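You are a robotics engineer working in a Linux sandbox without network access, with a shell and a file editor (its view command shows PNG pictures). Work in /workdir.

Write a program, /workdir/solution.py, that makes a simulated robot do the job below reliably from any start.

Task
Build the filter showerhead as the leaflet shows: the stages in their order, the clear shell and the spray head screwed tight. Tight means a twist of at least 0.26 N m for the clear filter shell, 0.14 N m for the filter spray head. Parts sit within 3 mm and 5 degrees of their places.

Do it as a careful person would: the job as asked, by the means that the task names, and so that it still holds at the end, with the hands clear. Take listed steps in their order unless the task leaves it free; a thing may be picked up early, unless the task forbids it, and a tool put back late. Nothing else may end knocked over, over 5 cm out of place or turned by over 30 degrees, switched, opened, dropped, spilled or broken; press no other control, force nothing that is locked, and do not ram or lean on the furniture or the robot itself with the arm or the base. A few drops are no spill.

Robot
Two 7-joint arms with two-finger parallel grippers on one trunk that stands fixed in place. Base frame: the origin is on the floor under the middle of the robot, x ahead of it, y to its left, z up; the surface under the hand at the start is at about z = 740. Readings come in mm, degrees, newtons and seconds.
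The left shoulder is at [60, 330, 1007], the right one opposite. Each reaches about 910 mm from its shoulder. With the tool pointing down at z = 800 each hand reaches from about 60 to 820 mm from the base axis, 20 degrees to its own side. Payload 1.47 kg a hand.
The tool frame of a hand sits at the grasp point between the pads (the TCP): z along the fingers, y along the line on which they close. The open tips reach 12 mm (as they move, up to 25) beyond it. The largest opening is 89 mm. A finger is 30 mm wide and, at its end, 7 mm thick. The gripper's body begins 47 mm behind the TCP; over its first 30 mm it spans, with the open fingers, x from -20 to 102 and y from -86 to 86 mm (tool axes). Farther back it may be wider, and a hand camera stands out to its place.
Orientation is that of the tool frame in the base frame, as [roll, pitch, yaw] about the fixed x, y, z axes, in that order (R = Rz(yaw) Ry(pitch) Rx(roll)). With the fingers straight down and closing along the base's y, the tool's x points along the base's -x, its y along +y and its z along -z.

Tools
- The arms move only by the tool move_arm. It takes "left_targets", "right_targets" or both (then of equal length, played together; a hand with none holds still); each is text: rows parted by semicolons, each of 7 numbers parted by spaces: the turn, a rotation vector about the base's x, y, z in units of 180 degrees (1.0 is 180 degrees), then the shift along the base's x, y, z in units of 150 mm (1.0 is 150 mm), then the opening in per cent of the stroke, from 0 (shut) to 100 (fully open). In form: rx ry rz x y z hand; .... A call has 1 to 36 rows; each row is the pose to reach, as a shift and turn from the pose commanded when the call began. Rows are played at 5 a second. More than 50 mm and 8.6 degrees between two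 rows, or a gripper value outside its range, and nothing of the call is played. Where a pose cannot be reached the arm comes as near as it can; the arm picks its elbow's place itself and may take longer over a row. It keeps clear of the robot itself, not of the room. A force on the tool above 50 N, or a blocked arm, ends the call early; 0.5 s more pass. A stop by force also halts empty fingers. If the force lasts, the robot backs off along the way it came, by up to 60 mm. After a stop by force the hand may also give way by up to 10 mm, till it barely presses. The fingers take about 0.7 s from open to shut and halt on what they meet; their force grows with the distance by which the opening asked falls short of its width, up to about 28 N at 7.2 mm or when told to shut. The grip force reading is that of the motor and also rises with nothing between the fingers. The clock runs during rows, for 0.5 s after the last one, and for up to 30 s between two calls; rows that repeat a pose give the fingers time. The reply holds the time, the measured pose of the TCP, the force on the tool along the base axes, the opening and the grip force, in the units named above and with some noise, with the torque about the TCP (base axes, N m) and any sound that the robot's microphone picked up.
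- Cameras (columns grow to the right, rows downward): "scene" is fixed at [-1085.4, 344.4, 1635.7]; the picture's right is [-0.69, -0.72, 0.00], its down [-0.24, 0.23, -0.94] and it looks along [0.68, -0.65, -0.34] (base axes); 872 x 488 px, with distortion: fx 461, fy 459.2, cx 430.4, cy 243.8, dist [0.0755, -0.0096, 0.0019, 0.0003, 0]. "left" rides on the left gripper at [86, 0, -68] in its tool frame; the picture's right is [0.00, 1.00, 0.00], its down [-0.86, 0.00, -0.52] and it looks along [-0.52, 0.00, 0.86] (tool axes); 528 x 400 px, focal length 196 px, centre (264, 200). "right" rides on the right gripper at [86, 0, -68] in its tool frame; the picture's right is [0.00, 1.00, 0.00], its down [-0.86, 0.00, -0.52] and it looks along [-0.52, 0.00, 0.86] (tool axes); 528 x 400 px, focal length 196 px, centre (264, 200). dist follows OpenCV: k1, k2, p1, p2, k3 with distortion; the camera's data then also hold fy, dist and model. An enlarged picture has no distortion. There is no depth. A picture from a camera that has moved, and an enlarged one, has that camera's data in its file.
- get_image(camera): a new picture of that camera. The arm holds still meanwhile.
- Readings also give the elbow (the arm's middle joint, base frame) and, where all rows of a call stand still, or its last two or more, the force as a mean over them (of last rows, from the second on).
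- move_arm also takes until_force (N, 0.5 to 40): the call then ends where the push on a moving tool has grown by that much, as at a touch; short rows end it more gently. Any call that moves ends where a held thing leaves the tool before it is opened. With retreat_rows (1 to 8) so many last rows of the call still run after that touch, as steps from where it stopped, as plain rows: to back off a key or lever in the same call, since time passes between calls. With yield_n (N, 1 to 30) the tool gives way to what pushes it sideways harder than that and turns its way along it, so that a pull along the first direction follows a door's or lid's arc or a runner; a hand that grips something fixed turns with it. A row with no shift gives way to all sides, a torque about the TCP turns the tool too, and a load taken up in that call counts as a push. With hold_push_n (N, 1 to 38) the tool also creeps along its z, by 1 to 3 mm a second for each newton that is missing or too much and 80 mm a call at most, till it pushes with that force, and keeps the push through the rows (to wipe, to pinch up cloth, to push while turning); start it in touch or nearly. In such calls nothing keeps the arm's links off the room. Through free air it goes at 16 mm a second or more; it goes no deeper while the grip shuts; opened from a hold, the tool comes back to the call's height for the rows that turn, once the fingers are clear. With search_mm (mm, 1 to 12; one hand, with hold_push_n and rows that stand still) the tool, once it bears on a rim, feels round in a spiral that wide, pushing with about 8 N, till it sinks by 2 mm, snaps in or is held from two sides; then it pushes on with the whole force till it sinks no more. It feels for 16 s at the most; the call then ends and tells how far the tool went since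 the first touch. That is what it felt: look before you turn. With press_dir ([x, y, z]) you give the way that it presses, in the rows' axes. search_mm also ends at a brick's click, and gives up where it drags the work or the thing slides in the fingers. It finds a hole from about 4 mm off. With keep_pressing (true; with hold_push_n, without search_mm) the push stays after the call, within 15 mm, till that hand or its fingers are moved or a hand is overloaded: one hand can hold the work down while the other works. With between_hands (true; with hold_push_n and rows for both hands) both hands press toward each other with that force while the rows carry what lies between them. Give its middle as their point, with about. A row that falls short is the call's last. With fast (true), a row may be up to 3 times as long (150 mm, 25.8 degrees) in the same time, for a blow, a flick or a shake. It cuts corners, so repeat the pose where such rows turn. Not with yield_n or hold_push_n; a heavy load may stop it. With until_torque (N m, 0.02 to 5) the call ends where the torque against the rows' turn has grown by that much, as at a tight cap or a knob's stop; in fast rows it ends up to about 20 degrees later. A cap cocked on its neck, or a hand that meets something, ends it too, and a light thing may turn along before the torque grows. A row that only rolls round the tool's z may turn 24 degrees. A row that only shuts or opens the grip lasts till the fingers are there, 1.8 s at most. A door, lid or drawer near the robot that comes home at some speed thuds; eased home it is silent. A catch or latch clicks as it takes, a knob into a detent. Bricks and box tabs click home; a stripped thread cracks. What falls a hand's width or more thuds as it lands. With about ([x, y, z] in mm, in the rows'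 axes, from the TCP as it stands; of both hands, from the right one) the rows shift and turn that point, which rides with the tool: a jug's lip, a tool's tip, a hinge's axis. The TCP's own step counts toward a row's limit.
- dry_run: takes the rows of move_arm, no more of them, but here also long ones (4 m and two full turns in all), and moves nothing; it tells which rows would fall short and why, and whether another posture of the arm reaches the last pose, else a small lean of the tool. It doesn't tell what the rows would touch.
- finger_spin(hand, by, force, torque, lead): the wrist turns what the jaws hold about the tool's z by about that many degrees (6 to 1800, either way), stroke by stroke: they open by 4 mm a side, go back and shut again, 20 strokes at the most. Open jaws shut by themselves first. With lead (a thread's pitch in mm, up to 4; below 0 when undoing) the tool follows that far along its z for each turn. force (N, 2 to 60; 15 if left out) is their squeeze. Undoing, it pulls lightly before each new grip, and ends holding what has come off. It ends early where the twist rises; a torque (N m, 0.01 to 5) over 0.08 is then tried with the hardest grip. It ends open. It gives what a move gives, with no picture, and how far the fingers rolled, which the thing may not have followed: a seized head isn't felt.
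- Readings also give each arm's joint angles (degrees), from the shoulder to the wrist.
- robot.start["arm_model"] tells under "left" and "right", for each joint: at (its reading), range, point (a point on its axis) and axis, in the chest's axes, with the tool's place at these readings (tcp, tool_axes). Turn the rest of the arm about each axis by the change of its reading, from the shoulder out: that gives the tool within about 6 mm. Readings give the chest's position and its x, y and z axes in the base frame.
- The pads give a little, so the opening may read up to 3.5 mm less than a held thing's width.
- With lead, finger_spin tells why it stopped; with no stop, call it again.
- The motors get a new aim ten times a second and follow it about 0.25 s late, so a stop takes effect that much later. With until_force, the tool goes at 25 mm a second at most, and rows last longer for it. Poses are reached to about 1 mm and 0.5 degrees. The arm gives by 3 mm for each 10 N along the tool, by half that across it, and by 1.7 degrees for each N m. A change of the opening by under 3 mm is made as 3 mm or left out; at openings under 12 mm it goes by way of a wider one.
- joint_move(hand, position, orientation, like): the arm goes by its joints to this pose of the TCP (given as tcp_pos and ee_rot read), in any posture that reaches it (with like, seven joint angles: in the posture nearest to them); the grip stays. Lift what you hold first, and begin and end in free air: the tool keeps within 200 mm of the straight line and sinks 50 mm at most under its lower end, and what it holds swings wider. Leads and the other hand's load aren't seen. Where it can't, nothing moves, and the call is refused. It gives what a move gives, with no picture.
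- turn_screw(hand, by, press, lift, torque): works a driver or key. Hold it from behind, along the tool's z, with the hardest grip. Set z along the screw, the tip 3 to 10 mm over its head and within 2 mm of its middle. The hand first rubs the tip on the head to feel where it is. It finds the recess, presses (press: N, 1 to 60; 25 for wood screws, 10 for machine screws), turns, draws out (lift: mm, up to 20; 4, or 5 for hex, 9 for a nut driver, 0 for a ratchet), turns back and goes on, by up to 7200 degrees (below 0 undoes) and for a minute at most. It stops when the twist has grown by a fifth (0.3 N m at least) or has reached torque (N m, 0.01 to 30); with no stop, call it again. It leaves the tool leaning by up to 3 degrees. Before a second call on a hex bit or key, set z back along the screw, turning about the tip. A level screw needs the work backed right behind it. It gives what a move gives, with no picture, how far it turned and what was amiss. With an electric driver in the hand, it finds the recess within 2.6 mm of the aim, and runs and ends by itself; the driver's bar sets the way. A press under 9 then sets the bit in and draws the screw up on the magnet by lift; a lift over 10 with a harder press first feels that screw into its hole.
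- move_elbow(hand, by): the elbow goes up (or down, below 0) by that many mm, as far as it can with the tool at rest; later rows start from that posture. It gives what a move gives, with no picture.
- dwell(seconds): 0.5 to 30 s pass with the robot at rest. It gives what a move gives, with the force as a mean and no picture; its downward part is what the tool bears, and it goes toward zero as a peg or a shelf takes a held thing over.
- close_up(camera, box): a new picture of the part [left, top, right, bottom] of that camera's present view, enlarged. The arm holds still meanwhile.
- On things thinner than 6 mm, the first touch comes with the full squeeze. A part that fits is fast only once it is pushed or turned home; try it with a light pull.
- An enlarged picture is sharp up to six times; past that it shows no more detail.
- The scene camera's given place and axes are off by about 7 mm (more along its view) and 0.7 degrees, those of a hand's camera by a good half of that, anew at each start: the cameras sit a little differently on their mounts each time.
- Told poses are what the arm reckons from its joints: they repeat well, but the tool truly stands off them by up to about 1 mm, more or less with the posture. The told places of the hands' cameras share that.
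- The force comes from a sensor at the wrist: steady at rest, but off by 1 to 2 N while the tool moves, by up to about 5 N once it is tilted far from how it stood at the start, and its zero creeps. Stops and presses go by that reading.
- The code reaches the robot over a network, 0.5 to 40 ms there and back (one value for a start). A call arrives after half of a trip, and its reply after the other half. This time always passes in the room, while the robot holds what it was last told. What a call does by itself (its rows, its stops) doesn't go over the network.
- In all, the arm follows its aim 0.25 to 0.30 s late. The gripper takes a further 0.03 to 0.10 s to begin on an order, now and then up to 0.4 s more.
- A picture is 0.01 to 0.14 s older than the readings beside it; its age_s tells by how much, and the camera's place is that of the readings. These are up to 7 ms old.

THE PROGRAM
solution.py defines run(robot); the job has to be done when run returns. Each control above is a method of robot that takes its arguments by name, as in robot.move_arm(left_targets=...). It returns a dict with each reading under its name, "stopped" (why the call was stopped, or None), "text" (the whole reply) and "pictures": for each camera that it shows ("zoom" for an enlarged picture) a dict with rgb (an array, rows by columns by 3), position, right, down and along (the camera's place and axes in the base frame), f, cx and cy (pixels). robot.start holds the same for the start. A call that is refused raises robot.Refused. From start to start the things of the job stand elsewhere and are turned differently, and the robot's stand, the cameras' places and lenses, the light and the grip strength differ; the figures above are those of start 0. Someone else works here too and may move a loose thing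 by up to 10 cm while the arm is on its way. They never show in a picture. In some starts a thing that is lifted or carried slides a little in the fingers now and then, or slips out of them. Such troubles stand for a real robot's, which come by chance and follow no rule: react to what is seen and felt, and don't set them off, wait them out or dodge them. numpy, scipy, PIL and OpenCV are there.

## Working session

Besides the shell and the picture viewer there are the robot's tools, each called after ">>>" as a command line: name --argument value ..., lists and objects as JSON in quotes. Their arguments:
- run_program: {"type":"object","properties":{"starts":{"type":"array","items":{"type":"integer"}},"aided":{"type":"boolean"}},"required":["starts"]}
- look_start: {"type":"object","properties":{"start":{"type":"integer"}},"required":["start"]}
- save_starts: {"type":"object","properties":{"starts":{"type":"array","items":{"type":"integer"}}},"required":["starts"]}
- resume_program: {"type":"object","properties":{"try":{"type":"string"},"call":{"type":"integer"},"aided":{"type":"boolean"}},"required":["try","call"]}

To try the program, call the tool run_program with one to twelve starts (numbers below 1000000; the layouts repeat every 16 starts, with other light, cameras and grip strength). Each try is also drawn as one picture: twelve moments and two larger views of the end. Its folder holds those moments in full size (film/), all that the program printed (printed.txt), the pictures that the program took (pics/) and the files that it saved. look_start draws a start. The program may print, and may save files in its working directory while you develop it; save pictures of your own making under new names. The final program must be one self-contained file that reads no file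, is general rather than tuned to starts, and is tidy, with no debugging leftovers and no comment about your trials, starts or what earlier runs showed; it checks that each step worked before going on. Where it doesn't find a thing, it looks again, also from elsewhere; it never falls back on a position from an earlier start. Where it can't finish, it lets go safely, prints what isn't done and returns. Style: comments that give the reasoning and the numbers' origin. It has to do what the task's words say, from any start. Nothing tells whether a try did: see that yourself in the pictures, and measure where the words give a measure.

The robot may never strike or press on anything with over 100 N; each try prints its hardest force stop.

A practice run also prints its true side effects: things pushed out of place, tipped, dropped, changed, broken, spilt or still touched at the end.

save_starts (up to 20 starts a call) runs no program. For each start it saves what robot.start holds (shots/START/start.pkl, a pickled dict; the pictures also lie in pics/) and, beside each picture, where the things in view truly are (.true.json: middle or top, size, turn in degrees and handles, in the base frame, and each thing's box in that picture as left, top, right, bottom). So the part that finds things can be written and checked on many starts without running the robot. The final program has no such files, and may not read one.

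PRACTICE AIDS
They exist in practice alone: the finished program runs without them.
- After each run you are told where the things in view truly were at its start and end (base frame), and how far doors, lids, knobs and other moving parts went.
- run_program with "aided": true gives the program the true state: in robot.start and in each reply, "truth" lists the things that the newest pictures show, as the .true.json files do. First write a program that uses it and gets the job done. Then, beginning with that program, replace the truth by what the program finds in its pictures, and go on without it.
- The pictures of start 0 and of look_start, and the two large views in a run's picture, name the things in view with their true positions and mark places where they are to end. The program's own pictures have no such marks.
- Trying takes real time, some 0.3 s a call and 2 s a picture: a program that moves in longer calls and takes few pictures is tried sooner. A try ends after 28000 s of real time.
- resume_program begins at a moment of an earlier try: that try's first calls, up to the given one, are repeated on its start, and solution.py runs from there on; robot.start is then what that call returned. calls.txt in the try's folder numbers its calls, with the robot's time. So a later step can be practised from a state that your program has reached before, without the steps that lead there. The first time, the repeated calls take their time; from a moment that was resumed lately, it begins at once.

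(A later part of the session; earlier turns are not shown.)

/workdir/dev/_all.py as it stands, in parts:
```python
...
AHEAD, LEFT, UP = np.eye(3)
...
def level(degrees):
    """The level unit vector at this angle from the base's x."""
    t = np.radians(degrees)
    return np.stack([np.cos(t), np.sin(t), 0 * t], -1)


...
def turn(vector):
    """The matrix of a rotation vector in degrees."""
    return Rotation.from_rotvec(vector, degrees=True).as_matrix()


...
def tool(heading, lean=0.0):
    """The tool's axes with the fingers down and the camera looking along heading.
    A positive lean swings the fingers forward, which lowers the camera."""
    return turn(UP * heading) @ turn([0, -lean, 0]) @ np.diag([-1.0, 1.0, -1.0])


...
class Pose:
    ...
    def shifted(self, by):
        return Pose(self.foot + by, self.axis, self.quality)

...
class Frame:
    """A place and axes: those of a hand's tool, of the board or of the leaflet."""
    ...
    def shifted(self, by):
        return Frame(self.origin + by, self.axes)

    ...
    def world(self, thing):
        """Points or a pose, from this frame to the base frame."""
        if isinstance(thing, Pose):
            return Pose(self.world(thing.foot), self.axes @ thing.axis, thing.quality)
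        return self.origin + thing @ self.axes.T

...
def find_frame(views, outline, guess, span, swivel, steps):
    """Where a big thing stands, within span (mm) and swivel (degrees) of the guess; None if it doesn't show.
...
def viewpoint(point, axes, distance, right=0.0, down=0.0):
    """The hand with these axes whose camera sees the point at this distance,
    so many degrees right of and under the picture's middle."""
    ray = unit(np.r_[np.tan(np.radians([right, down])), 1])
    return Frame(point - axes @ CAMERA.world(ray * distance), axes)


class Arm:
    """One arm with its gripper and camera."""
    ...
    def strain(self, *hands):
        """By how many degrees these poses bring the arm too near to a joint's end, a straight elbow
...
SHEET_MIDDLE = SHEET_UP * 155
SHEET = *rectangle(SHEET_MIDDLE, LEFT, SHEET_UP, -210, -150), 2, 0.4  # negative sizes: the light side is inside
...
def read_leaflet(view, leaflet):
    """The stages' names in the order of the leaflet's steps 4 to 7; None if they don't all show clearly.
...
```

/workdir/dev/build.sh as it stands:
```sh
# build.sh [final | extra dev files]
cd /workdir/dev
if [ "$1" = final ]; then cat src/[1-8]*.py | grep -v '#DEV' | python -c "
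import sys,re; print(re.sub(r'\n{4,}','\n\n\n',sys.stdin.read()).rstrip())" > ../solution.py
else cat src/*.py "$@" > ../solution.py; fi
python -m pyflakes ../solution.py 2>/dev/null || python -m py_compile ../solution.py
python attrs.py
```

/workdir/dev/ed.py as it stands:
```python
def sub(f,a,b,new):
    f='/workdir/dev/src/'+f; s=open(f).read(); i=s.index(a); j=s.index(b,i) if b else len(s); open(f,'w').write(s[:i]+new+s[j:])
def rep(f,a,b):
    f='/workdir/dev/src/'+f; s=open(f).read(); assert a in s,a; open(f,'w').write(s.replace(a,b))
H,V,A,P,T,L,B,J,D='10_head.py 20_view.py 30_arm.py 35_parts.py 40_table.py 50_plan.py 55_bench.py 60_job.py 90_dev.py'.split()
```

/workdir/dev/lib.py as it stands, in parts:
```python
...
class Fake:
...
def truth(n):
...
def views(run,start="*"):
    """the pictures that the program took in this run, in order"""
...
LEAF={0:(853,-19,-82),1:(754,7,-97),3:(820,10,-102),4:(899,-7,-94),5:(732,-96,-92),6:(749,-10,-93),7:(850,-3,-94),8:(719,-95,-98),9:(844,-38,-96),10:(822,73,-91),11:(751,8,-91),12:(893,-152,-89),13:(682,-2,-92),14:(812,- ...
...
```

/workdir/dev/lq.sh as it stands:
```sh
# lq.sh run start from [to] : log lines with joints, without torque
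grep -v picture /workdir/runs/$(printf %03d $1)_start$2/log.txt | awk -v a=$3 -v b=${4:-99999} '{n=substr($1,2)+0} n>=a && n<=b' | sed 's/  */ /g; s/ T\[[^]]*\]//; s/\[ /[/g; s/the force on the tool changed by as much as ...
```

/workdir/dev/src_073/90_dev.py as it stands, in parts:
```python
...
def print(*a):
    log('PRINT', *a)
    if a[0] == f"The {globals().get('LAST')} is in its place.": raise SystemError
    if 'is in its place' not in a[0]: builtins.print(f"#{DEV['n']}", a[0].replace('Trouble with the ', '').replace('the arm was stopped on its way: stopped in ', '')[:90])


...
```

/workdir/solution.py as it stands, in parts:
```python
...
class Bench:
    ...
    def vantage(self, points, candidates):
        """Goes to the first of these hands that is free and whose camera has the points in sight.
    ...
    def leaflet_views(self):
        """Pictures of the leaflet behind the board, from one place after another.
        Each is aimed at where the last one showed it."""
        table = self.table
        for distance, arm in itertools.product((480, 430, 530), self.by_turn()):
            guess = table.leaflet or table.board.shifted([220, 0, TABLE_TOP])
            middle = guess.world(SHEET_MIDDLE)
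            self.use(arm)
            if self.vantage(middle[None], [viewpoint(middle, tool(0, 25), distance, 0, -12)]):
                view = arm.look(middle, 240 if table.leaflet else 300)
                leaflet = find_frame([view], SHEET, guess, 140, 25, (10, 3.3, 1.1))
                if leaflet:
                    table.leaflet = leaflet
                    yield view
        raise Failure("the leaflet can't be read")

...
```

```bash
cd /workdir/dev; cat > t42.py <<'E'
from lib import *
for s in range(200,212):
    V=views(73,s); v=[v for v in V if v.n==7][0]
    F=find_frame([v],SHEET,Frame(*v.info['board']).shifted([220,0,-8]),140,25,(10,3.3,1.1)); read_leaflet(v,F)
LEAF[2]=(858,-187,-98)
for n in range(16):
    t=LEAF[n]; F=Frame([*(np.array(t[:2])-96.5*level(t[2]+90)[:2]),740],turn(UP*(t[2]+90)))
    b=truth(n)['board']['centre']; B=Frame([b[0]+220,b[1],740],np.eye(3))
    arms=[Arm(Fake(n),a) for a in ('left','right')]
    print(n,F.origin-B.origin,[[round(min(a.strain(viewpoint(G.world(SHEET_MIDDLE),tool(0,l),480,0,-12)) for a in arms),0).__float__() for l in (15,25,35,45)] for G in (B,F)])
E
OMP_NUM_THREADS=1 python t42.py
```

```text
   frame [618.9 -81.2 740. ] -7.29 64 0.97
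   panels 0.12 ('cotton', 'copper', 'carbon', 'mineral') [0.12 0.91 1.12 0.81] [0.89 0.03 0.87 1.32] [1.06 0.91 0.06 0.89] [0.73 1.32 0.9  0.05]
   frame [744.5 -23.3 740. ] -6.63 50 0.98
   panels 0.08 ('cotton', 'copper', 'carbon', 'mineral') [0.05 0.85 1.03 0.77] [0.86 0.01 0.87 1.3 ] [0.92 0.83 0.08 0.79] [0.69 1.27 0.86 0.04]
   frame [717.8  76.7 740. ] -0.69 64 0.95
   panels 0.09 ('cotton', 'copper', 'carbon', 'mineral') [0.08 0.89 1.07 0.78] [0.84 0.05 0.9  1.3 ] [0.92 0.83 0.09 0.79] [0.67 1.27 0.88 0.07]
   frame [648.9   3.3 740. ] -0.52 64 0.81
   panels 0.12 ('cotton', 'copper', 'carbon', 'mineral') [0.12 0.91 1.12 0.81] [0.83 0.05 0.89 1.29] [1.04 0.9  0.05 0.87] [0.64 1.25 0.89 0.1 ]
   frame [ 794.5 -156.7  740. ] 0.69 64 1.0
   panels 0.1 ('cotton', 'copper', 'carbon', 'mineral') [0.08 0.88 1.07 0.79] [0.87 0.01 0.86 1.3 ] [0.91 0.83 0.1  0.77] [0.7  1.28 0.88 0.04]
   frame [580.1   3.3 740. ] -1.74 64 0.62
   panels 0.56 ('cotton', 'copper', 'carbon', 'mineral') [0.07 0.8  0.93 0.71] [0.79 0.13 0.74 1.18] [0.44 0.7  0.56 0.61] [0.5  0.96 0.64 0.42]
   frame [ 714.4 -121.1  740. ] 7.6 64 0.98
   panels 0.14 ('cotton', 'copper', 'carbon', 'mineral') [0.14 0.93 1.14 0.83] [0.87 0.02 0.87 1.31] [1.   0.88 0.04 0.83] [0.7  1.3  0.91 0.07]
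   frame [583.4   0.  740. ] 5.56 64 0.73
   panels 0.09 ('cotton', 'copper', 'carbon', 'mineral') [0.03 0.84 0.99 0.74] [0.91 0.07 0.84 1.32] [0.98 0.87 0.03 0.83] [0.79 1.31 0.81 0.09]
   frame [762.3 -32.3 740. ] 8.47 64 0.94
   panels 0.08 ('cotton', 'copper', 'carbon', 'mineral') [0.08 0.89 1.08 0.79] [0.87 0.02 0.88 1.31] [0.93 0.84 0.07 0.8 ] [0.71 1.28 0.86 0.02]
   frame [664.5  18.9 740. ] -6.77 64 0.92
   panels 0.15 ('cotton', 'copper', 'carbon', 'mineral') [0.15 0.94 1.15 0.83] [0.88 0.03 0.85 1.3 ] [1.01 0.89 0.04 0.84] [0.76 1.31 0.87 0.03]
   frame [ 766.7 -171.2  740. ] -7.26 64 0.97
   panels 0.15 ('cotton', 'copper', 'carbon', 'mineral') [0.15 0.93 1.14 0.83] [0.87 0.01 0.86 1.3 ] [1.   0.88 0.03 0.84] [0.7  1.3  0.9  0.07]
   frame [727.8  33.4 740. ] -12.15 64 0.61
   panels 0.17 ('cotton', 'copper', 'carbon', 'mineral') [0.17 0.96 1.17 0.84] [0.78 0.08 0.84 1.23] [1.02 0.9  0.05 0.85] [0.65 1.28 0.92 0.11]
0 [ 2.44 56.57  0.  ] [[inf, 8.0, 0.0, 0.0], [inf, 0.0, 0.0, 0.0]]
1 [-5.78  8.76  0.  ] [[inf, 0.0, 0.0, 0.0], [inf, 0.0, 0.0, 0.0]]
2 [ 17.44 -28.57   0.  ] [[inf, 14.0, 0.0, 0.0], [inf, inf, 8.0, 0.0]]
3 [16.61 16.06  0.  ] [[inf, 0.0, 0.0, 0.0], [inf, 0.0, 0.0, 0.0]]
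4 [-2.26 63.73  0.  ] [[inf, 10.0, 0.0, 0.0], [inf, 9.0, 0.0, 0.0]]
5 [-28.44  -2.63   0.  ] [[11.0, 0.0, 0.0, 0.0], [10.0, 0.0, 0.0, 0.0]]
6 [-11.37  35.05   0.  ] [[7.0, 0.0, 0.0, 0.0], [13.0, 0.0, 0.0, 0.0]]
7 [-10.26  43.73   0.  ] [[inf, 5.0, 0.0, 0.0], [inf, 1.0, 0.0, 0.0]]
8 [  9.44 -41.57   0.  ] [[3.0, 0.0, 0.0, 0.0], [9.0, 0.0, 0.0, 0.0]]
9 [  2.03 -80.91   0.  ] [[inf, 2.0, 0.0, 0.0], [inf, 0.0, 0.0, 0.0]]
10 [11.51 14.68  0.  ] [[inf, 0.0, 0.0, 0.0], [inf, 1.0, 0.0, 0.0]]
11 [-9.49 49.68  0.  ] [[7.0, 0.0, 0.0, 0.0], [16.0, 0.0, 0.0, 0.0]]
12 [ -8.49 -85.68   0.  ] [[inf, 10.0, 0.0, 0.0], [inf, 17.0, 3.0, 0.0]]
13 [-28.44 -58.63   0.  ] [[5.0, 0.0, 0.0, 0.0], [0.0, 0.0, 0.0, 0.0]]
14 [  5.44 -79.43   0.  ] [[inf, 0.0, 0.0, 0.0], [16.0, 8.0, 0.0, 0.0]]
15 [-14.97  -7.09   0.  ] [[0.0, 0.0, 0.0, 0.0], [0.0, 0.0, 0.0, 0.0]]
```

```bash
cd /workdir/dev; cat > e1.py <<'E'
from ed import *
rep(B,"""            if self.vantage(middle[None], [viewpoint(middle, tool(0, 25), distance, 0, -12)]):""",
"""            if self.vantage(middle[None], [viewpoint(middle, tool(0, lean), distance, 0, -12) for lean in (33, 45)]):""")
E
PYTHONPATH=. python e1.py; sh build.sh; awk 'length>120' ../solution.py | grep -v DEV | head
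```

```text
unknown attrs: []
unused: [] []
    extra = [l for l in r['text'].split('\n') if not l.startswith(('left_', 'right_', 'chest', 'time_s', 'head pan', 'stops so far', 'truth')) and 'joints allow' not in l]
        board=t and (t.board.origin, t.board.axes), leaflet=t and t.leaflet and (t.leaflet.origin, t.leaflet.axes), loose=t and _names(t.loose), built=t and len(t.built), fast=t and [p.name for p in t.fast]))
```

>>> run_program --starts '[306,308,309,310,311,313,316,317,318,312,304,307]'

```text
start 306: the program ran to its end; ended at 1343 s after 782 calls; force stops 0; side effects: none; picture: runs/074_start306/film.png
truly, at the start (base frame, mm): shower filter base middle [480.0, -146.0, 809.0], turned -80.0 degrees; filter housing seal middle [443.0, -18.0, 757.0], turned -92.0 degrees; steel filter screen middle [446.0, 73.0, 758.0], turned -92.0 degrees; cotton filter stage middle [674.0, -412.0, 754.0], turned -47.0 degrees; copper filter stage middle [605.0, 23.0, 755.0], turned -136.0 degrees; carbon filter stage middle [538.0, -240.0, 755.0], turned 88.0 degrees; mineral filter stage middle [514.0, 152.0, 747.0], turned 65.0 degrees; steel filter screen middle [434.0, -357.0, 758.0], turned -92.0 degrees; flow restrictor middle [476.0, -214.0, 757.0], turned -156.0 degrees; clear filter shell middle [648.0, -291.0, 775.0], turned 177.0 degrees; filter spray head middle [639.0, -203.0, 780.0], turned 4.0 degrees; brown work board middle [525.0, -145.0, 752.0], turned -92.0 degrees
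truly, at the end (base frame, mm): shower filter base middle [551.0, -145.0, 809.0], turned 145.0 degrees; filter housing seal middle [551.0, -145.0, 780.0], turned -111.0 degrees; steel filter screen middle [550.0, -145.0, 854.0], turned -94.0 degrees; cotton filter stage middle [551.0, -145.0, 803.0], turned -89.0 degrees; copper filter stage middle [551.0, -145.0, 817.0], turned -139.0 degrees; carbon filter stage middle [551.0, -145.0, 831.0], turned 40.0 degrees; mineral filter stage middle [551.0, -145.0, 845.0], turned 64.0 degrees; steel filter screen middle [551.0, -146.0, 794.0], turned -95.0 degrees; clear filter shell middle [551.0, -145.0, 837.0], turned 86.0 degrees; filter spray head middle [551.0, -145.0, 916.0], turned 123.0 degrees
truly, parts that move: heated towel rail switch slides from 0 (shut) to 13 (open) mm: 0 at the start, 0 to 0 on the way, 0 at the end
#110 base: the base doesn't sit in the fingers as it should.
#207 base: it doesn't go in.
#671 The shell is tightened with 0.64 N m.
#779 The spray head is tightened with 0.36 N m.
#781 The showerhead is built.
782 calls 162 pictures 1824 s, cpu 117

start 308: the program ran to its end; ended at 1125 s after 606 calls; force stops 0; side effects: none; picture: runs/074_start308/film.png
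truly, at the start (base frame, mm): shower filter base middle [446.0, -40.0, 809.0], turned 58.0 degrees; filter housing seal middle [498.0, 59.0, 757.0], turned -89.0 degrees; steel filter screen middle [496.0, 149.0, 758.0], turned -89.0 degrees; cotton filter stage middle [695.0, -384.0, 747.0], turned 97.0 degrees; copper filter stage middle [728.0, -4.0, 755.0], turned -76.0 degrees; carbon filter stage middle [528.0, -51.0, 755.0], turned -95.0 degrees; mineral filter stage middle [571.0, 68.0, 755.0], turned -169.0 degrees; steel filter screen middle [504.0, -281.0, 758.0], turned -89.0 degrees; flow restrictor middle [431.0, -201.0, 757.0], turned -105.0 degrees; clear filter shell middle [654.0, -200.0, 776.0], turned -179.0 degrees; filter spray head middle [672.0, -84.0, 780.0], turned 10.0 degrees; brown work board middle [585.0, -64.0, 752.0], turned -89.0 degrees
truly, at the end (base frame, mm): shower filter base middle [610.0, -63.0, 809.0], turned -32.0 degrees; filter housing seal middle [611.0, -63.0, 780.0], turned -91.0 degrees; steel filter screen middle [610.0, -63.0, 794.0], turned -33.0 degrees; cotton filter stage middle [610.0, -63.0, 803.0], turned 154.0 degrees; copper filter stage middle [610.0, -63.0, 817.0], turned -21.0 degrees; carbon filter stage middle [610.0, -63.0, 831.0], turned -46.0 degrees; mineral filter stage middle [610.0, -63.0, 845.0], turned -173.0 degrees; steel filter screen middle [610.0, -63.0, 854.0], turned -94.0 degrees; clear filter shell middle [610.0, -63.0, 837.0], turned -176.0 degrees; filter spray head middle [610.0, -63.0, 916.0], turned 127.0 degrees
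#342 carbon stage: it is no longer between the fingers.
#487 The shell is tightened with 0.51 N m.
#603 The spray head is tightened with 0.30 N m.
#605 The showerhead is built.
606 calls 133 pictures 1563 s, cpu 152

start 309: the program ran to its end; ended at 1010 s after 585 calls; force stops 0; side effects: none; picture: runs/074_start309/film.png
truly, at the start (base frame, mm): shower filter base middle [323.0, -137.0, 809.0], turned 119.0 degrees; filter housing seal middle [359.0, 35.0, 757.0], turned -90.0 degrees; steel filter screen middle [359.0, 125.0, 758.0], turned -90.0 degrees; cotton filter stage middle [438.0, -395.0, 747.0], turned -150.0 degrees; copper filter stage middle [529.0, 199.0, 747.0], turned 80.0 degrees; carbon filter stage middle [426.0, -170.0, 755.0], turned 9.0 degrees; mineral filter stage middle [430.0, 155.0, 755.0], turned 25.0 degrees; steel filter screen middle [359.0, -305.0, 758.0], turned -90.0 degrees; flow restrictor middle [377.0, -28.0, 757.0], turned -120.0 degrees; clear filter shell middle [554.0, -167.0, 776.0], turned 110.0 degrees; filter spray head middle [529.0, 108.0, 780.0], turned -128.0 degrees; brown work board middle [444.0, -90.0, 752.0], turned -90.0 degrees; shower filter leaflet middle [732.0, -96.0, 873.0], turned -92.0 degrees
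truly, at the end (base frame, mm): shower filter base middle [469.0, -90.0, 809.0], turned 87.0 degrees; filter housing seal middle [470.0, -90.0, 780.0], turned 9.0 degrees; steel filter screen middle [469.0, -90.0, 854.0], turned -92.0 degrees; cotton filter stage middle [469.0, -90.0, 803.0], turned -155.0 degrees; copper filter stage middle [469.0, -90.0, 817.0], turned -104.0 degrees; carbon filter stage middle [469.0, -90.0, 831.0], turned -9.0 degrees; mineral filter stage middle [469.0, -90.0, 845.0], turned -37.0 degrees; steel filter screen middle [469.0, -90.0, 794.0], turned -93.0 degrees; flow restrictor middle [469.0, -90.0, 895.0], turned -107.0 degrees; clear filter shell middle [469.0, -90.0, 837.0], turned -77.0 degrees; filter spray head middle [469.0, -90.0, 916.0], turned -126.0 degrees
#465 The shell is tightened with 0.55 N m.
#582 The spray head is tightened with 0.30 N m.
#584 The showerhead is built.
585 calls 126 pictures 1471 s, cpu 91

start 310: the program ran to its end; ended at 1056 s after 597 calls; force stops 0; side effects: none; picture: runs/074_start310/film.png
truly, at the start (base frame, mm): shower filter base middle [340.0, 6.0, 809.0], turned -81.0 degrees; filter housing seal middle [359.0, 84.0, 757.0], turned -90.0 degrees; steel filter screen middle [359.0, 175.0, 758.0], turned -90.0 degrees; cotton filter stage middle [578.0, -199.0, 755.0], turned -50.0 degrees; copper filter stage middle [507.0, 267.0, 747.0], turned 11.0 degrees; carbon filter stage middle [386.0, -134.0, 755.0], turned 153.0 degrees; mineral filter stage middle [477.0, 158.0, 755.0], turned 78.0 degrees; steel filter screen middle [359.0, -255.0, 758.0], turned -90.0 degrees; flow restrictor middle [438.0, -137.0, 757.0], turned -26.0 degrees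; clear filter shell middle [566.0, -114.0, 776.0], turned -123.0 degrees; filter spray head middle [586.0, 222.0, 780.0], turned -98.0 degrees; brown work board middle [444.0, -40.0, 752.0], turned -90.0 degrees; shower filter leaflet middle [749.0, -10.0, 873.0], turned -93.0 degrees
truly, at the end (base frame, mm): shower filter base middle [469.0, -40.0, 809.0], turned -93.0 degrees; filter housing seal middle [470.0, -40.0, 780.0], turned -110.0 degrees; steel filter screen middle [469.0, -40.0, 794.0], turned -94.0 degrees; cotton filter stage middle [469.0, -40.0, 803.0], turned 99.0 degrees; copper filter stage middle [469.0, -41.0, 817.0], turned 154.0 degrees; carbon filter stage middle [469.0, -40.0, 831.0], turned 110.0 degrees; mineral filter stage middle [469.0, -40.0, 845.0], turned 75.0 degrees; steel filter screen middle [469.0, -40.0, 854.0], turned -92.0 degrees; flow restrictor middle [469.0, -40.0, 895.0], turned -88.0 degrees; clear filter shell middle [469.0, -40.0, 837.0], turned 64.0 degrees; filter spray head middle [469.0, -40.0, 916.0], turned -100.0 degrees
#423 The shell is tightened with 0.51 N m.
#437 restrictor: it lies the other way round.
#447 restrictor: it lies the other way round.
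#459 restrictor: it lies the other way round.
#469 restrictor: it lies the other way round.
#479 restrictor: it lies the other way round.
#489 restrictor: it lies the other way round.
#593 The spray head is tightened with 0.33 N m.
#595 The showerhead is built.
597 calls 144 pictures 1497 s, cpu 110

start 311: the program ran to its end; ended at 2142 s after 1055 calls; force stops 0; side effects: sf shell on the floor; picture: runs/074_start311/film.png
truly, at the start (base frame, mm): shower filter base middle [410.0, -99.0, 809.0], turned 176.0 degrees; filter housing seal middle [459.0, 85.0, 757.0], turned -90.0 degrees; steel filter screen middle [459.0, 175.0, 758.0], turned -90.0 degrees; cotton filter stage middle [584.0, -214.0, 755.0], turned 146.0 degrees; copper filter stage middle [644.0, 143.0, 755.0], turned 143.0 degrees; carbon filter stage middle [376.0, -21.0, 753.0], turned -38.0 degrees; mineral filter stage middle [565.0, 113.0, 755.0], turned -95.0 degrees; steel filter screen middle [459.0, -255.0, 758.0], turned -90.0 degrees; flow restrictor middle [376.0, -269.0, 749.0], turned 75.0 degrees; clear filter shell middle [667.0, -61.0, 776.0], turned -7.0 degrees; filter spray head middle [602.0, 286.0, 772.0], turned 7.0 degrees; brown work board middle [544.0, -40.0, 752.0], turned -90.0 degrees
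truly, at the end (base frame, mm): shower filter base middle [570.0, -40.0, 809.0], turned 150.0 degrees; filter housing seal middle [570.0, -40.0, 780.0], turned -92.0 degrees; steel filter screen middle [570.0, -40.0, 794.0], turned -91.0 degrees; cotton filter stage middle [570.0, -40.0, 803.0], turned 147.0 degrees; copper filter stage middle [570.0, -40.0, 817.0], turned 140.0 degrees; carbon filter stage middle [570.0, -40.0, 831.0], turned 50.0 degrees; mineral filter stage middle [570.0, -41.0, 845.0], turned -101.0 degrees; steel filter screen middle [570.0, -40.0, 854.0], turned -90.0 degrees; flow restrictor middle [376.0, -269.0, 749.0], turned 75.0 degrees; clear filter shell middle [349.0, -240.0, 28.0], turned -165.0 degrees; filter spray head middle [602.0, 286.0, 772.0], turned 7.0 degrees
#106 base: the base doesn't sit in the fingers as it should.
#116 base: the base doesn't sit in the fingers as it should.
#352 copper stage: it is no longer between the fingers.
#499 shell: the shell isn't in sight.
#544 shell: the shell isn't in sight.
#588 shell: the shell isn't in sight.
#624 shell: the shell isn't in sight.
#669 shell: the shell isn't in sight.
#714 shell: the shell isn't in sight.
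#750 shell: the shell isn't in sight.
#786 shell: the shell isn't in sight.
#831 shell: the shell isn't in sight.
#875 shell: the shell isn't in sight.
#920 shell: the shell isn't in sight.
#965 shell: the shell isn't in sight.
#1009 shell: the shell isn't in sight.
#1054 shell: the shell isn't in sight.
#1054 Stopped: the shell can't be put in its place. Not in place: shell, restrictor, spray head.
1055 calls 434 pictures 2362 s, cpu 600

start 313: the program ran to its end; ended at 997 s after 584 calls; force stops 0; side effects: none; picture: runs/074_start313/film.png
truly, at the start (base frame, mm): shower filter base middle [392.0, 34.0, 809.0], turned 56.0 degrees; filter housing seal middle [436.0, 175.0, 757.0], turned -88.0 degrees; steel filter screen middle [433.0, 266.0, 758.0], turned -88.0 degrees; cotton filter stage middle [533.0, -188.0, 755.0], turned -29.0 degrees; copper filter stage middle [704.0, 344.0, 747.0], turned 119.0 degrees; carbon filter stage middle [479.0, -19.0, 755.0], turned -76.0 degrees; mineral filter stage middle [554.0, 353.0, 747.0], turned -99.0 degrees; steel filter screen middle [448.0, -164.0, 758.0], turned -88.0 degrees; flow restrictor middle [481.0, -68.0, 757.0], turned 71.0 degrees; clear filter shell middle [646.0, 4.0, 776.0], turned 120.0 degrees; filter spray head middle [654.0, 175.0, 780.0], turned -21.0 degrees; brown work board middle [526.0, 53.0, 752.0], turned -88.0 degrees
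truly, at the end (base frame, mm): shower filter base middle [551.0, 54.0, 809.0], turned 29.0 degrees; filter housing seal middle [551.0, 54.0, 780.0], turned -80.0 degrees; steel filter screen middle [550.0, 54.0, 854.0], turned -92.0 degrees; cotton filter stage middle [551.0, 55.0, 803.0], turned -3.0 degrees; copper filter stage middle [550.0, 54.0, 817.0], turned 114.0 degrees; carbon filter stage middle [550.0, 54.0, 831.0], turned -21.0 degrees; mineral filter stage middle [550.0, 54.0, 845.0], turned -104.0 degrees; steel filter screen middle [550.0, 54.0, 794.0], turned -91.0 degrees; flow restrictor middle [551.0, 55.0, 895.0], turned 68.0 degrees; clear filter shell middle [551.0, 54.0, 837.0], turned -89.0 degrees; filter spray head middle [551.0, 54.0, 916.0], turned -23.0 degrees
truly, parts that move: heated towel rail switch slides from 0 (shut) to 13 (open) mm: 0 at the start, 0 to 0 on the way, 0 at the end
#330 carbon stage: it is no longer between the fingers.
#479 The shell is tightened with 0.54 N m.
#581 The spray head is tightened with 0.37 N m.
#583 The showerhead is built.
584 calls 132 pictures 1468 s, cpu 95

start 316: the program ran to its end; ended at 965 s after 551 calls; force stops 0; side effects: none; picture: runs/074_start316/film.png
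truly, at the start (base frame, mm): shower filter base middle [491.0, -80.0, 809.0], turned 139.0 degrees; filter housing seal middle [499.0, 56.0, 757.0], turned -90.0 degrees; steel filter screen middle [498.0, 146.0, 758.0], turned -89.0 degrees; cotton filter stage middle [647.0, -386.0, 747.0], turned 178.0 degrees; copper filter stage middle [678.0, 118.0, 755.0], turned -147.0 degrees; carbon filter stage middle [437.0, -228.0, 755.0], turned -109.0 degrees; mineral filter stage middle [580.0, 47.0, 755.0], turned 83.0 degrees; steel filter screen middle [502.0, -284.0, 758.0], turned -89.0 degrees; flow restrictor middle [582.0, -162.0, 757.0], turned -112.0 degrees; clear filter shell middle [667.0, -115.0, 776.0], turned 41.0 degrees; filter spray head middle [705.0, -14.0, 780.0], turned 128.0 degrees; brown work board middle [585.0, -68.0, 752.0], turned -89.0 degrees; shower filter leaflet middle [893.0, -152.0, 873.0], turned -89.0 degrees
truly, at the end (base frame, mm): shower filter base middle [610.0, -68.0, 809.0], turned 147.0 degrees; filter housing seal middle [611.0, -67.0, 780.0], turned -94.0 degrees; steel filter screen middle [610.0, -68.0, 794.0], turned -95.0 degrees; cotton filter stage middle [610.0, -68.0, 803.0], turned 153.0 degrees; copper filter stage middle [610.0, -67.0, 817.0], turned -155.0 degrees; carbon filter stage middle [611.0, -67.0, 831.0], turned -118.0 degrees; mineral filter stage middle [611.0, -67.0, 845.0], turned 79.0 degrees; steel filter screen middle [611.0, -67.0, 854.0], turned -95.0 degrees; clear filter shell middle [610.0, -68.0, 837.0], turned -84.0 degrees; filter spray head middle [610.0, -68.0, 916.0], turned 126.0 degrees
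#434 The shell is tightened with 0.51 N m.
#548 The spray head is tightened with 0.44 N m.
#550 The showerhead is built.
551 calls 130 pictures 1463 s, cpu 96

start 317: the program ran to its end; ended at 1046 s after 598 calls; force stops 0; side effects: none; picture: runs/074_start317/film.png
truly, at the start (base frame, mm): shower filter base middle [305.0, 77.0, 809.0], turned -93.0 degrees; filter housing seal middle [309.0, 184.0, 757.0], turned -90.0 degrees; steel filter screen middle [309.0, 275.0, 758.0], turned -90.0 degrees; cotton filter stage middle [508.0, -177.0, 755.0], turned -176.0 degrees; copper filter stage middle [526.0, 310.0, 755.0], turned -126.0 degrees; carbon filter stage middle [231.0, 6.0, 754.0], turned -16.0 degrees; mineral filter stage middle [389.0, 290.0, 755.0], turned 119.0 degrees; steel filter screen middle [309.0, -155.0, 758.0], turned -90.0 degrees; flow restrictor middle [227.0, -86.0, 749.0], turned -176.0 degrees; clear filter shell middle [448.0, -43.0, 776.0], turned 165.0 degrees; filter spray head middle [465.0, 153.0, 780.0], turned -178.0 degrees; shower filter leaflet middle [682.0, -2.0, 873.0], turned -92.0 degrees; brown work board middle [394.0, 60.0, 752.0], turned -90.0 degrees
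truly, at the end (base frame, mm): shower filter base middle [419.0, 60.0, 809.0], turned -93.0 degrees; filter housing seal middle [420.0, 60.0, 780.0], turned -106.0 degrees; steel filter screen middle [420.0, 60.0, 854.0], turned -93.0 degrees; cotton filter stage middle [419.0, 60.0, 803.0], turned 137.0 degrees; copper filter stage middle [420.0, 60.0, 817.0], turned -128.0 degrees; carbon filter stage middle [420.0, 60.0, 831.0], turned 89.0 degrees; mineral filter stage middle [420.0, 60.0, 845.0], turned -67.0 degrees; steel filter screen middle [420.0, 60.0, 794.0], turned -118.0 degrees; flow restrictor middle [420.0, 60.0, 895.0], turned -177.0 degrees; clear filter shell middle [419.0, 60.0, 837.0], turned -111.0 degrees; filter spray head middle [419.0, 60.0, 916.0], turned 31.0 degrees
truly, parts that move: heated towel rail switch slides from 0 (shut) to 13 (open) mm: 0 at the start, 0 to 0 on the way, 0 at the end
#366 mineral stage: it is no longer between the fingers.
#485 The shell is tightened with 0.60 N m.
#595 The spray head is tightened with 0.28 N m.
#597 The showerhead is built.
598 calls 130 pictures 1504 s, cpu 94

start 318: the program ran to its end; ended at 1149 s after 663 calls; force stops 0; side effects: none; picture: runs/074_start318/film.png
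truly, at the start (base frame, mm): shower filter base middle [456.0, -64.0, 809.0], turned -76.0 degrees; filter housing seal middle [403.0, 82.0, 757.0], turned -89.0 degrees; steel filter screen middle [401.0, 172.0, 758.0], turned -89.0 degrees; cotton filter stage middle [489.0, -276.0, 755.0], turned -3.0 degrees; copper filter stage middle [586.0, 233.0, 753.0], turned -115.0 degrees; carbon filter stage middle [341.0, -234.0, 755.0], turned 35.0 degrees; mineral filter stage middle [493.0, 94.0, 755.0], turned -89.0 degrees; steel filter screen middle [410.0, -258.0, 758.0], turned -89.0 degrees; flow restrictor middle [375.0, -48.0, 757.0], turned -89.0 degrees; clear filter shell middle [613.0, -147.0, 776.0], turned 121.0 degrees; filter spray head middle [615.0, 13.0, 780.0], turned -152.0 degrees; brown work board middle [491.0, -41.0, 752.0], turned -89.0 degrees; shower filter leaflet middle [812.0, -107.0, 873.0], turned -82.0 degrees
truly, at the end (base frame, mm): shower filter base middle [516.0, -40.0, 809.0], turned -92.0 degrees; filter housing seal middle [517.0, -40.0, 780.0], turned -107.0 degrees; steel filter screen middle [516.0, -40.0, 854.0], turned -91.0 degrees; cotton filter stage middle [516.0, -40.0, 803.0], turned -6.0 degrees; copper filter stage middle [516.0, -40.0, 817.0], turned -116.0 degrees; carbon filter stage middle [516.0, -40.0, 831.0], turned 31.0 degrees; mineral filter stage middle [516.0, -40.0, 845.0], turned -62.0 degrees; flow restrictor middle [516.0, -40.0, 895.0], turned -87.0 degrees; clear filter shell middle [516.0, -40.0, 837.0], turned 64.0 degrees; filter spray head middle [516.0, -40.0, 916.0], turned -108.0 degrees
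#308 lower screen: it doesn't go in.
#313 lower screen: there is no room to put it in.
#547 The shell is tightened with 0.71 N m.
#659 The spray head is tightened with 0.31 N m.
#661 The showerhead is built.
663 calls 145 pictures 1755 s, cpu 87

start 312: the program ran to its end; ended at 877 s after 486 calls; force stops 0; side effects: none; picture: runs/074_start312/film.png
truly, at the start (base frame, mm): shower filter base middle [419.0, -40.0, 809.0], turned -90.0 degrees; filter housing seal middle [309.0, 84.0, 757.0], turned -90.0 degrees; steel filter screen middle [309.0, 175.0, 758.0], turned -90.0 degrees; cotton filter stage middle [309.0, -337.0, 747.0], turned -146.0 degrees; copper filter stage middle [536.0, 290.0, 747.0], turned -147.0 degrees; carbon filter stage middle [390.0, -198.0, 755.0], turned 32.0 degrees; mineral filter stage middle [412.0, 252.0, 747.0], turned -63.0 degrees; steel filter screen middle [309.0, -255.0, 758.0], turned -90.0 degrees; flow restrictor middle [364.0, -36.0, 757.0], turned 120.0 degrees; clear filter shell middle [505.0, -50.0, 776.0], turned -70.0 degrees; filter spray head middle [486.0, 56.0, 780.0], turned -35.0 degrees; brown work board middle [394.0, -40.0, 752.0], turned -90.0 degrees; shower filter leaflet middle [719.0, -95.0, 873.0], turned -98.0 degrees
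truly, at the end (base frame, mm): shower filter base middle [419.0, -40.0, 809.0], turned -93.0 degrees; filter housing seal middle [419.0, -40.0, 780.0], turned -16.0 degrees; steel filter screen middle [419.0, -40.0, 794.0], turned -123.0 degrees; cotton filter stage middle [419.0, -40.0, 803.0], turned -179.0 degrees; copper filter stage middle [420.0, -40.0, 817.0], turned -150.0 degrees; carbon filter stage middle [420.0, -40.0, 831.0], turned 28.0 degrees; mineral filter stage middle [420.0, -40.0, 845.0], turned -71.0 degrees; steel filter screen middle [420.0, -40.0, 854.0], turned -94.0 degrees; flow restrictor middle [419.0, -40.0, 895.0], turned 33.0 degrees; clear filter shell middle [419.0, -40.0, 837.0], turned 91.0 degrees; filter spray head middle [419.0, -40.0, 916.0], turned -53.0 degrees
truly, parts that move: heated towel rail switch slides from 0 (shut) to 13 (open) mm: 0 at the start, 0 to 0 on the way, 0 at the end
#171 cotton stage: it is no longer between the fingers.
#368 The shell is tightened with 0.50 N m.
#482 The spray head is tightened with 0.33 N m.
#484 The showerhead is built.
486 calls 118 pictures 1344 s, cpu 84

start 304: the program ran to its end; ended at 946 s after 550 calls; force stops 0; side effects: none; picture: runs/074_start304/film.png
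truly, at the start (base frame, mm): shower filter base middle [438.0, -185.0, 809.0], turned -15.0 degrees; filter housing seal middle [448.0, 34.0, 757.0], turned -89.0 degrees; steel filter screen middle [447.0, 124.0, 758.0], turned -89.0 degrees; cotton filter stage middle [646.0, -382.0, 747.0], turned 108.0 degrees; copper filter stage middle [664.0, 128.0, 755.0], turned 54.0 degrees; carbon filter stage middle [522.0, -179.0, 755.0], turned -167.0 degrees; mineral filter stage middle [576.0, 146.0, 755.0], turned -135.0 degrees; steel filter screen middle [453.0, -306.0, 758.0], turned -89.0 degrees; flow restrictor middle [386.0, -39.0, 757.0], turned -21.0 degrees; clear filter shell middle [607.0, -228.0, 776.0], turned -129.0 degrees; filter spray head middle [654.0, -2.0, 780.0], turned -99.0 degrees; brown work board middle [535.0, -89.0, 752.0], turned -89.0 degrees
truly, at the end (base frame, mm): shower filter base middle [560.0, -89.0, 809.0], turned -32.0 degrees; filter housing seal middle [561.0, -89.0, 780.0], turned -93.0 degrees; steel filter screen middle [561.0, -89.0, 794.0], turned -93.0 degrees; cotton filter stage middle [560.0, -89.0, 803.0], turned 107.0 degrees; copper filter stage middle [560.0, -89.0, 817.0], turned 95.0 degrees; carbon filter stage middle [560.0, -89.0, 831.0], turned 159.0 degrees; mineral filter stage middle [560.0, -89.0, 845.0], turned -139.0 degrees; steel filter screen middle [560.0, -89.0, 854.0], turned -92.0 degrees; flow restrictor middle [560.0, -89.0, 895.0], turned -24.0 degrees; clear filter shell middle [560.0, -89.0, 837.0], turned 64.0 degrees; filter spray head middle [560.0, -89.0, 916.0], turned -101.0 degrees
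#441 The shell is tightened with 0.47 N m.
#547 The spray head is tightened with 0.31 N m.
#549 The showerhead is built.
550 calls 124 pictures 1405 s, cpu 81

start 307: the program ran to its end; ended at 1090 s after 627 calls; force stops 0; side effects: none; picture: runs/074_start307/film.png
truly, at the start (base frame, mm): shower filter base middle [364.0, -72.0, 809.0], turned 13.0 degrees; filter housing seal middle [405.0, 139.0, 757.0], turned -91.0 degrees; steel filter screen middle [406.0, 230.0, 758.0], turned -90.0 degrees; cotton filter stage middle [623.0, -264.0, 752.0], turned -20.0 degrees; copper filter stage middle [633.0, -40.0, 755.0], turned 92.0 degrees; carbon filter stage middle [491.0, -67.0, 755.0], turned 36.0 degrees; mineral filter stage middle [516.0, 103.0, 755.0], turned -43.0 degrees; steel filter screen middle [402.0, -200.0, 758.0], turned -90.0 degrees; flow restrictor middle [337.0, 39.0, 757.0], turned -106.0 degrees; clear filter shell middle [624.0, -130.0, 776.0], turned 90.0 degrees; filter spray head middle [656.0, 296.0, 772.0], turned 175.0 degrees; brown work board middle [489.0, 14.0, 752.0], turned -90.0 degrees
truly, at the end (base frame, mm): shower filter base middle [514.0, 14.0, 809.0], turned 26.0 degrees; filter housing seal middle [515.0, 14.0, 780.0], turned -112.0 degrees; steel filter screen middle [514.0, 13.0, 794.0], turned -105.0 degrees; cotton filter stage middle [515.0, 14.0, 803.0], turned -27.0 degrees; copper filter stage middle [515.0, 14.0, 817.0], turned 89.0 degrees; carbon filter stage middle [514.0, 14.0, 831.0], turned 47.0 degrees; mineral filter stage middle [515.0, 14.0, 845.0], turned -2.0 degrees; steel filter screen middle [515.0, 14.0, 854.0], turned -104.0 degrees; flow restrictor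 middle [514.0, 14.0, 895.0], turned -132.0 degrees; clear filter shell middle [514.0, 14.0, 837.0], turned -119.0 degrees; filter spray head middle [514.0, 14.0, 916.0], turned 173.0 degrees
#289 copper stage: row 1 (right hand): the held thing left the tool; the commanded pose is now 
#326 copper stage: row 4 (right hand): the held thing left the tool; the commanded pose is now 
#513 The shell is tightened with 0.64 N m.
#624 The spray head is tightened with 0.31 N m.
#626 The showerhead is built.
627 calls 148 pictures 1527 s, cpu 102
```

```bash
cd /workdir/dev; cp -r src src_074; cat k.sh l.sh t27.py; sh l.sh 074 311 440 480 | cut -c1-220
```

```text
# k.sh run start from [to] : key lines
W=${W:-170} sh /workdir/dev/l.sh $@ | grep -E "${G:-ROUND|PLAN|PLACING|MOVE|INSPECT|THERE|HOLD|LOWERED|STACK|PRESS|SCREWED|PRINT|CRASH|CHAOS}" | sed 's/ | .*//; s/ yaw.*//'
# l.sh run start from [to] : short log lines
W=${W:-190} sh /workdir/dev/lq.sh $@ | sed 's/ q\[[^]]*\]//; s/ stopped in row [0-9]* ([a-z]* hand)://; s/shift<//; s/ tilt0//; s/ax\[-\?0\. -\?0\. 1\. \?\] //g'
from lib import *
ims=[]
for a in sys.argv[2:]:
    s,n=map(int,a.split(':')); v=[v for v in views(int(sys.argv[1]),s) if v.n<=n][-1]; i=v.info
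    it=[(KN[i['part']].shape,Pose(*i['loose'][i['part']]))] if i['part'] in i['loose'] and i['why']!='survey' else []
    ims.append(draw(v,it,s=0.75,label=f"{s} #{v.n} {i['why']}"))
mont(ims,4)grep: /workdir/runs/060_start311/log.txt: No such file or directory
```

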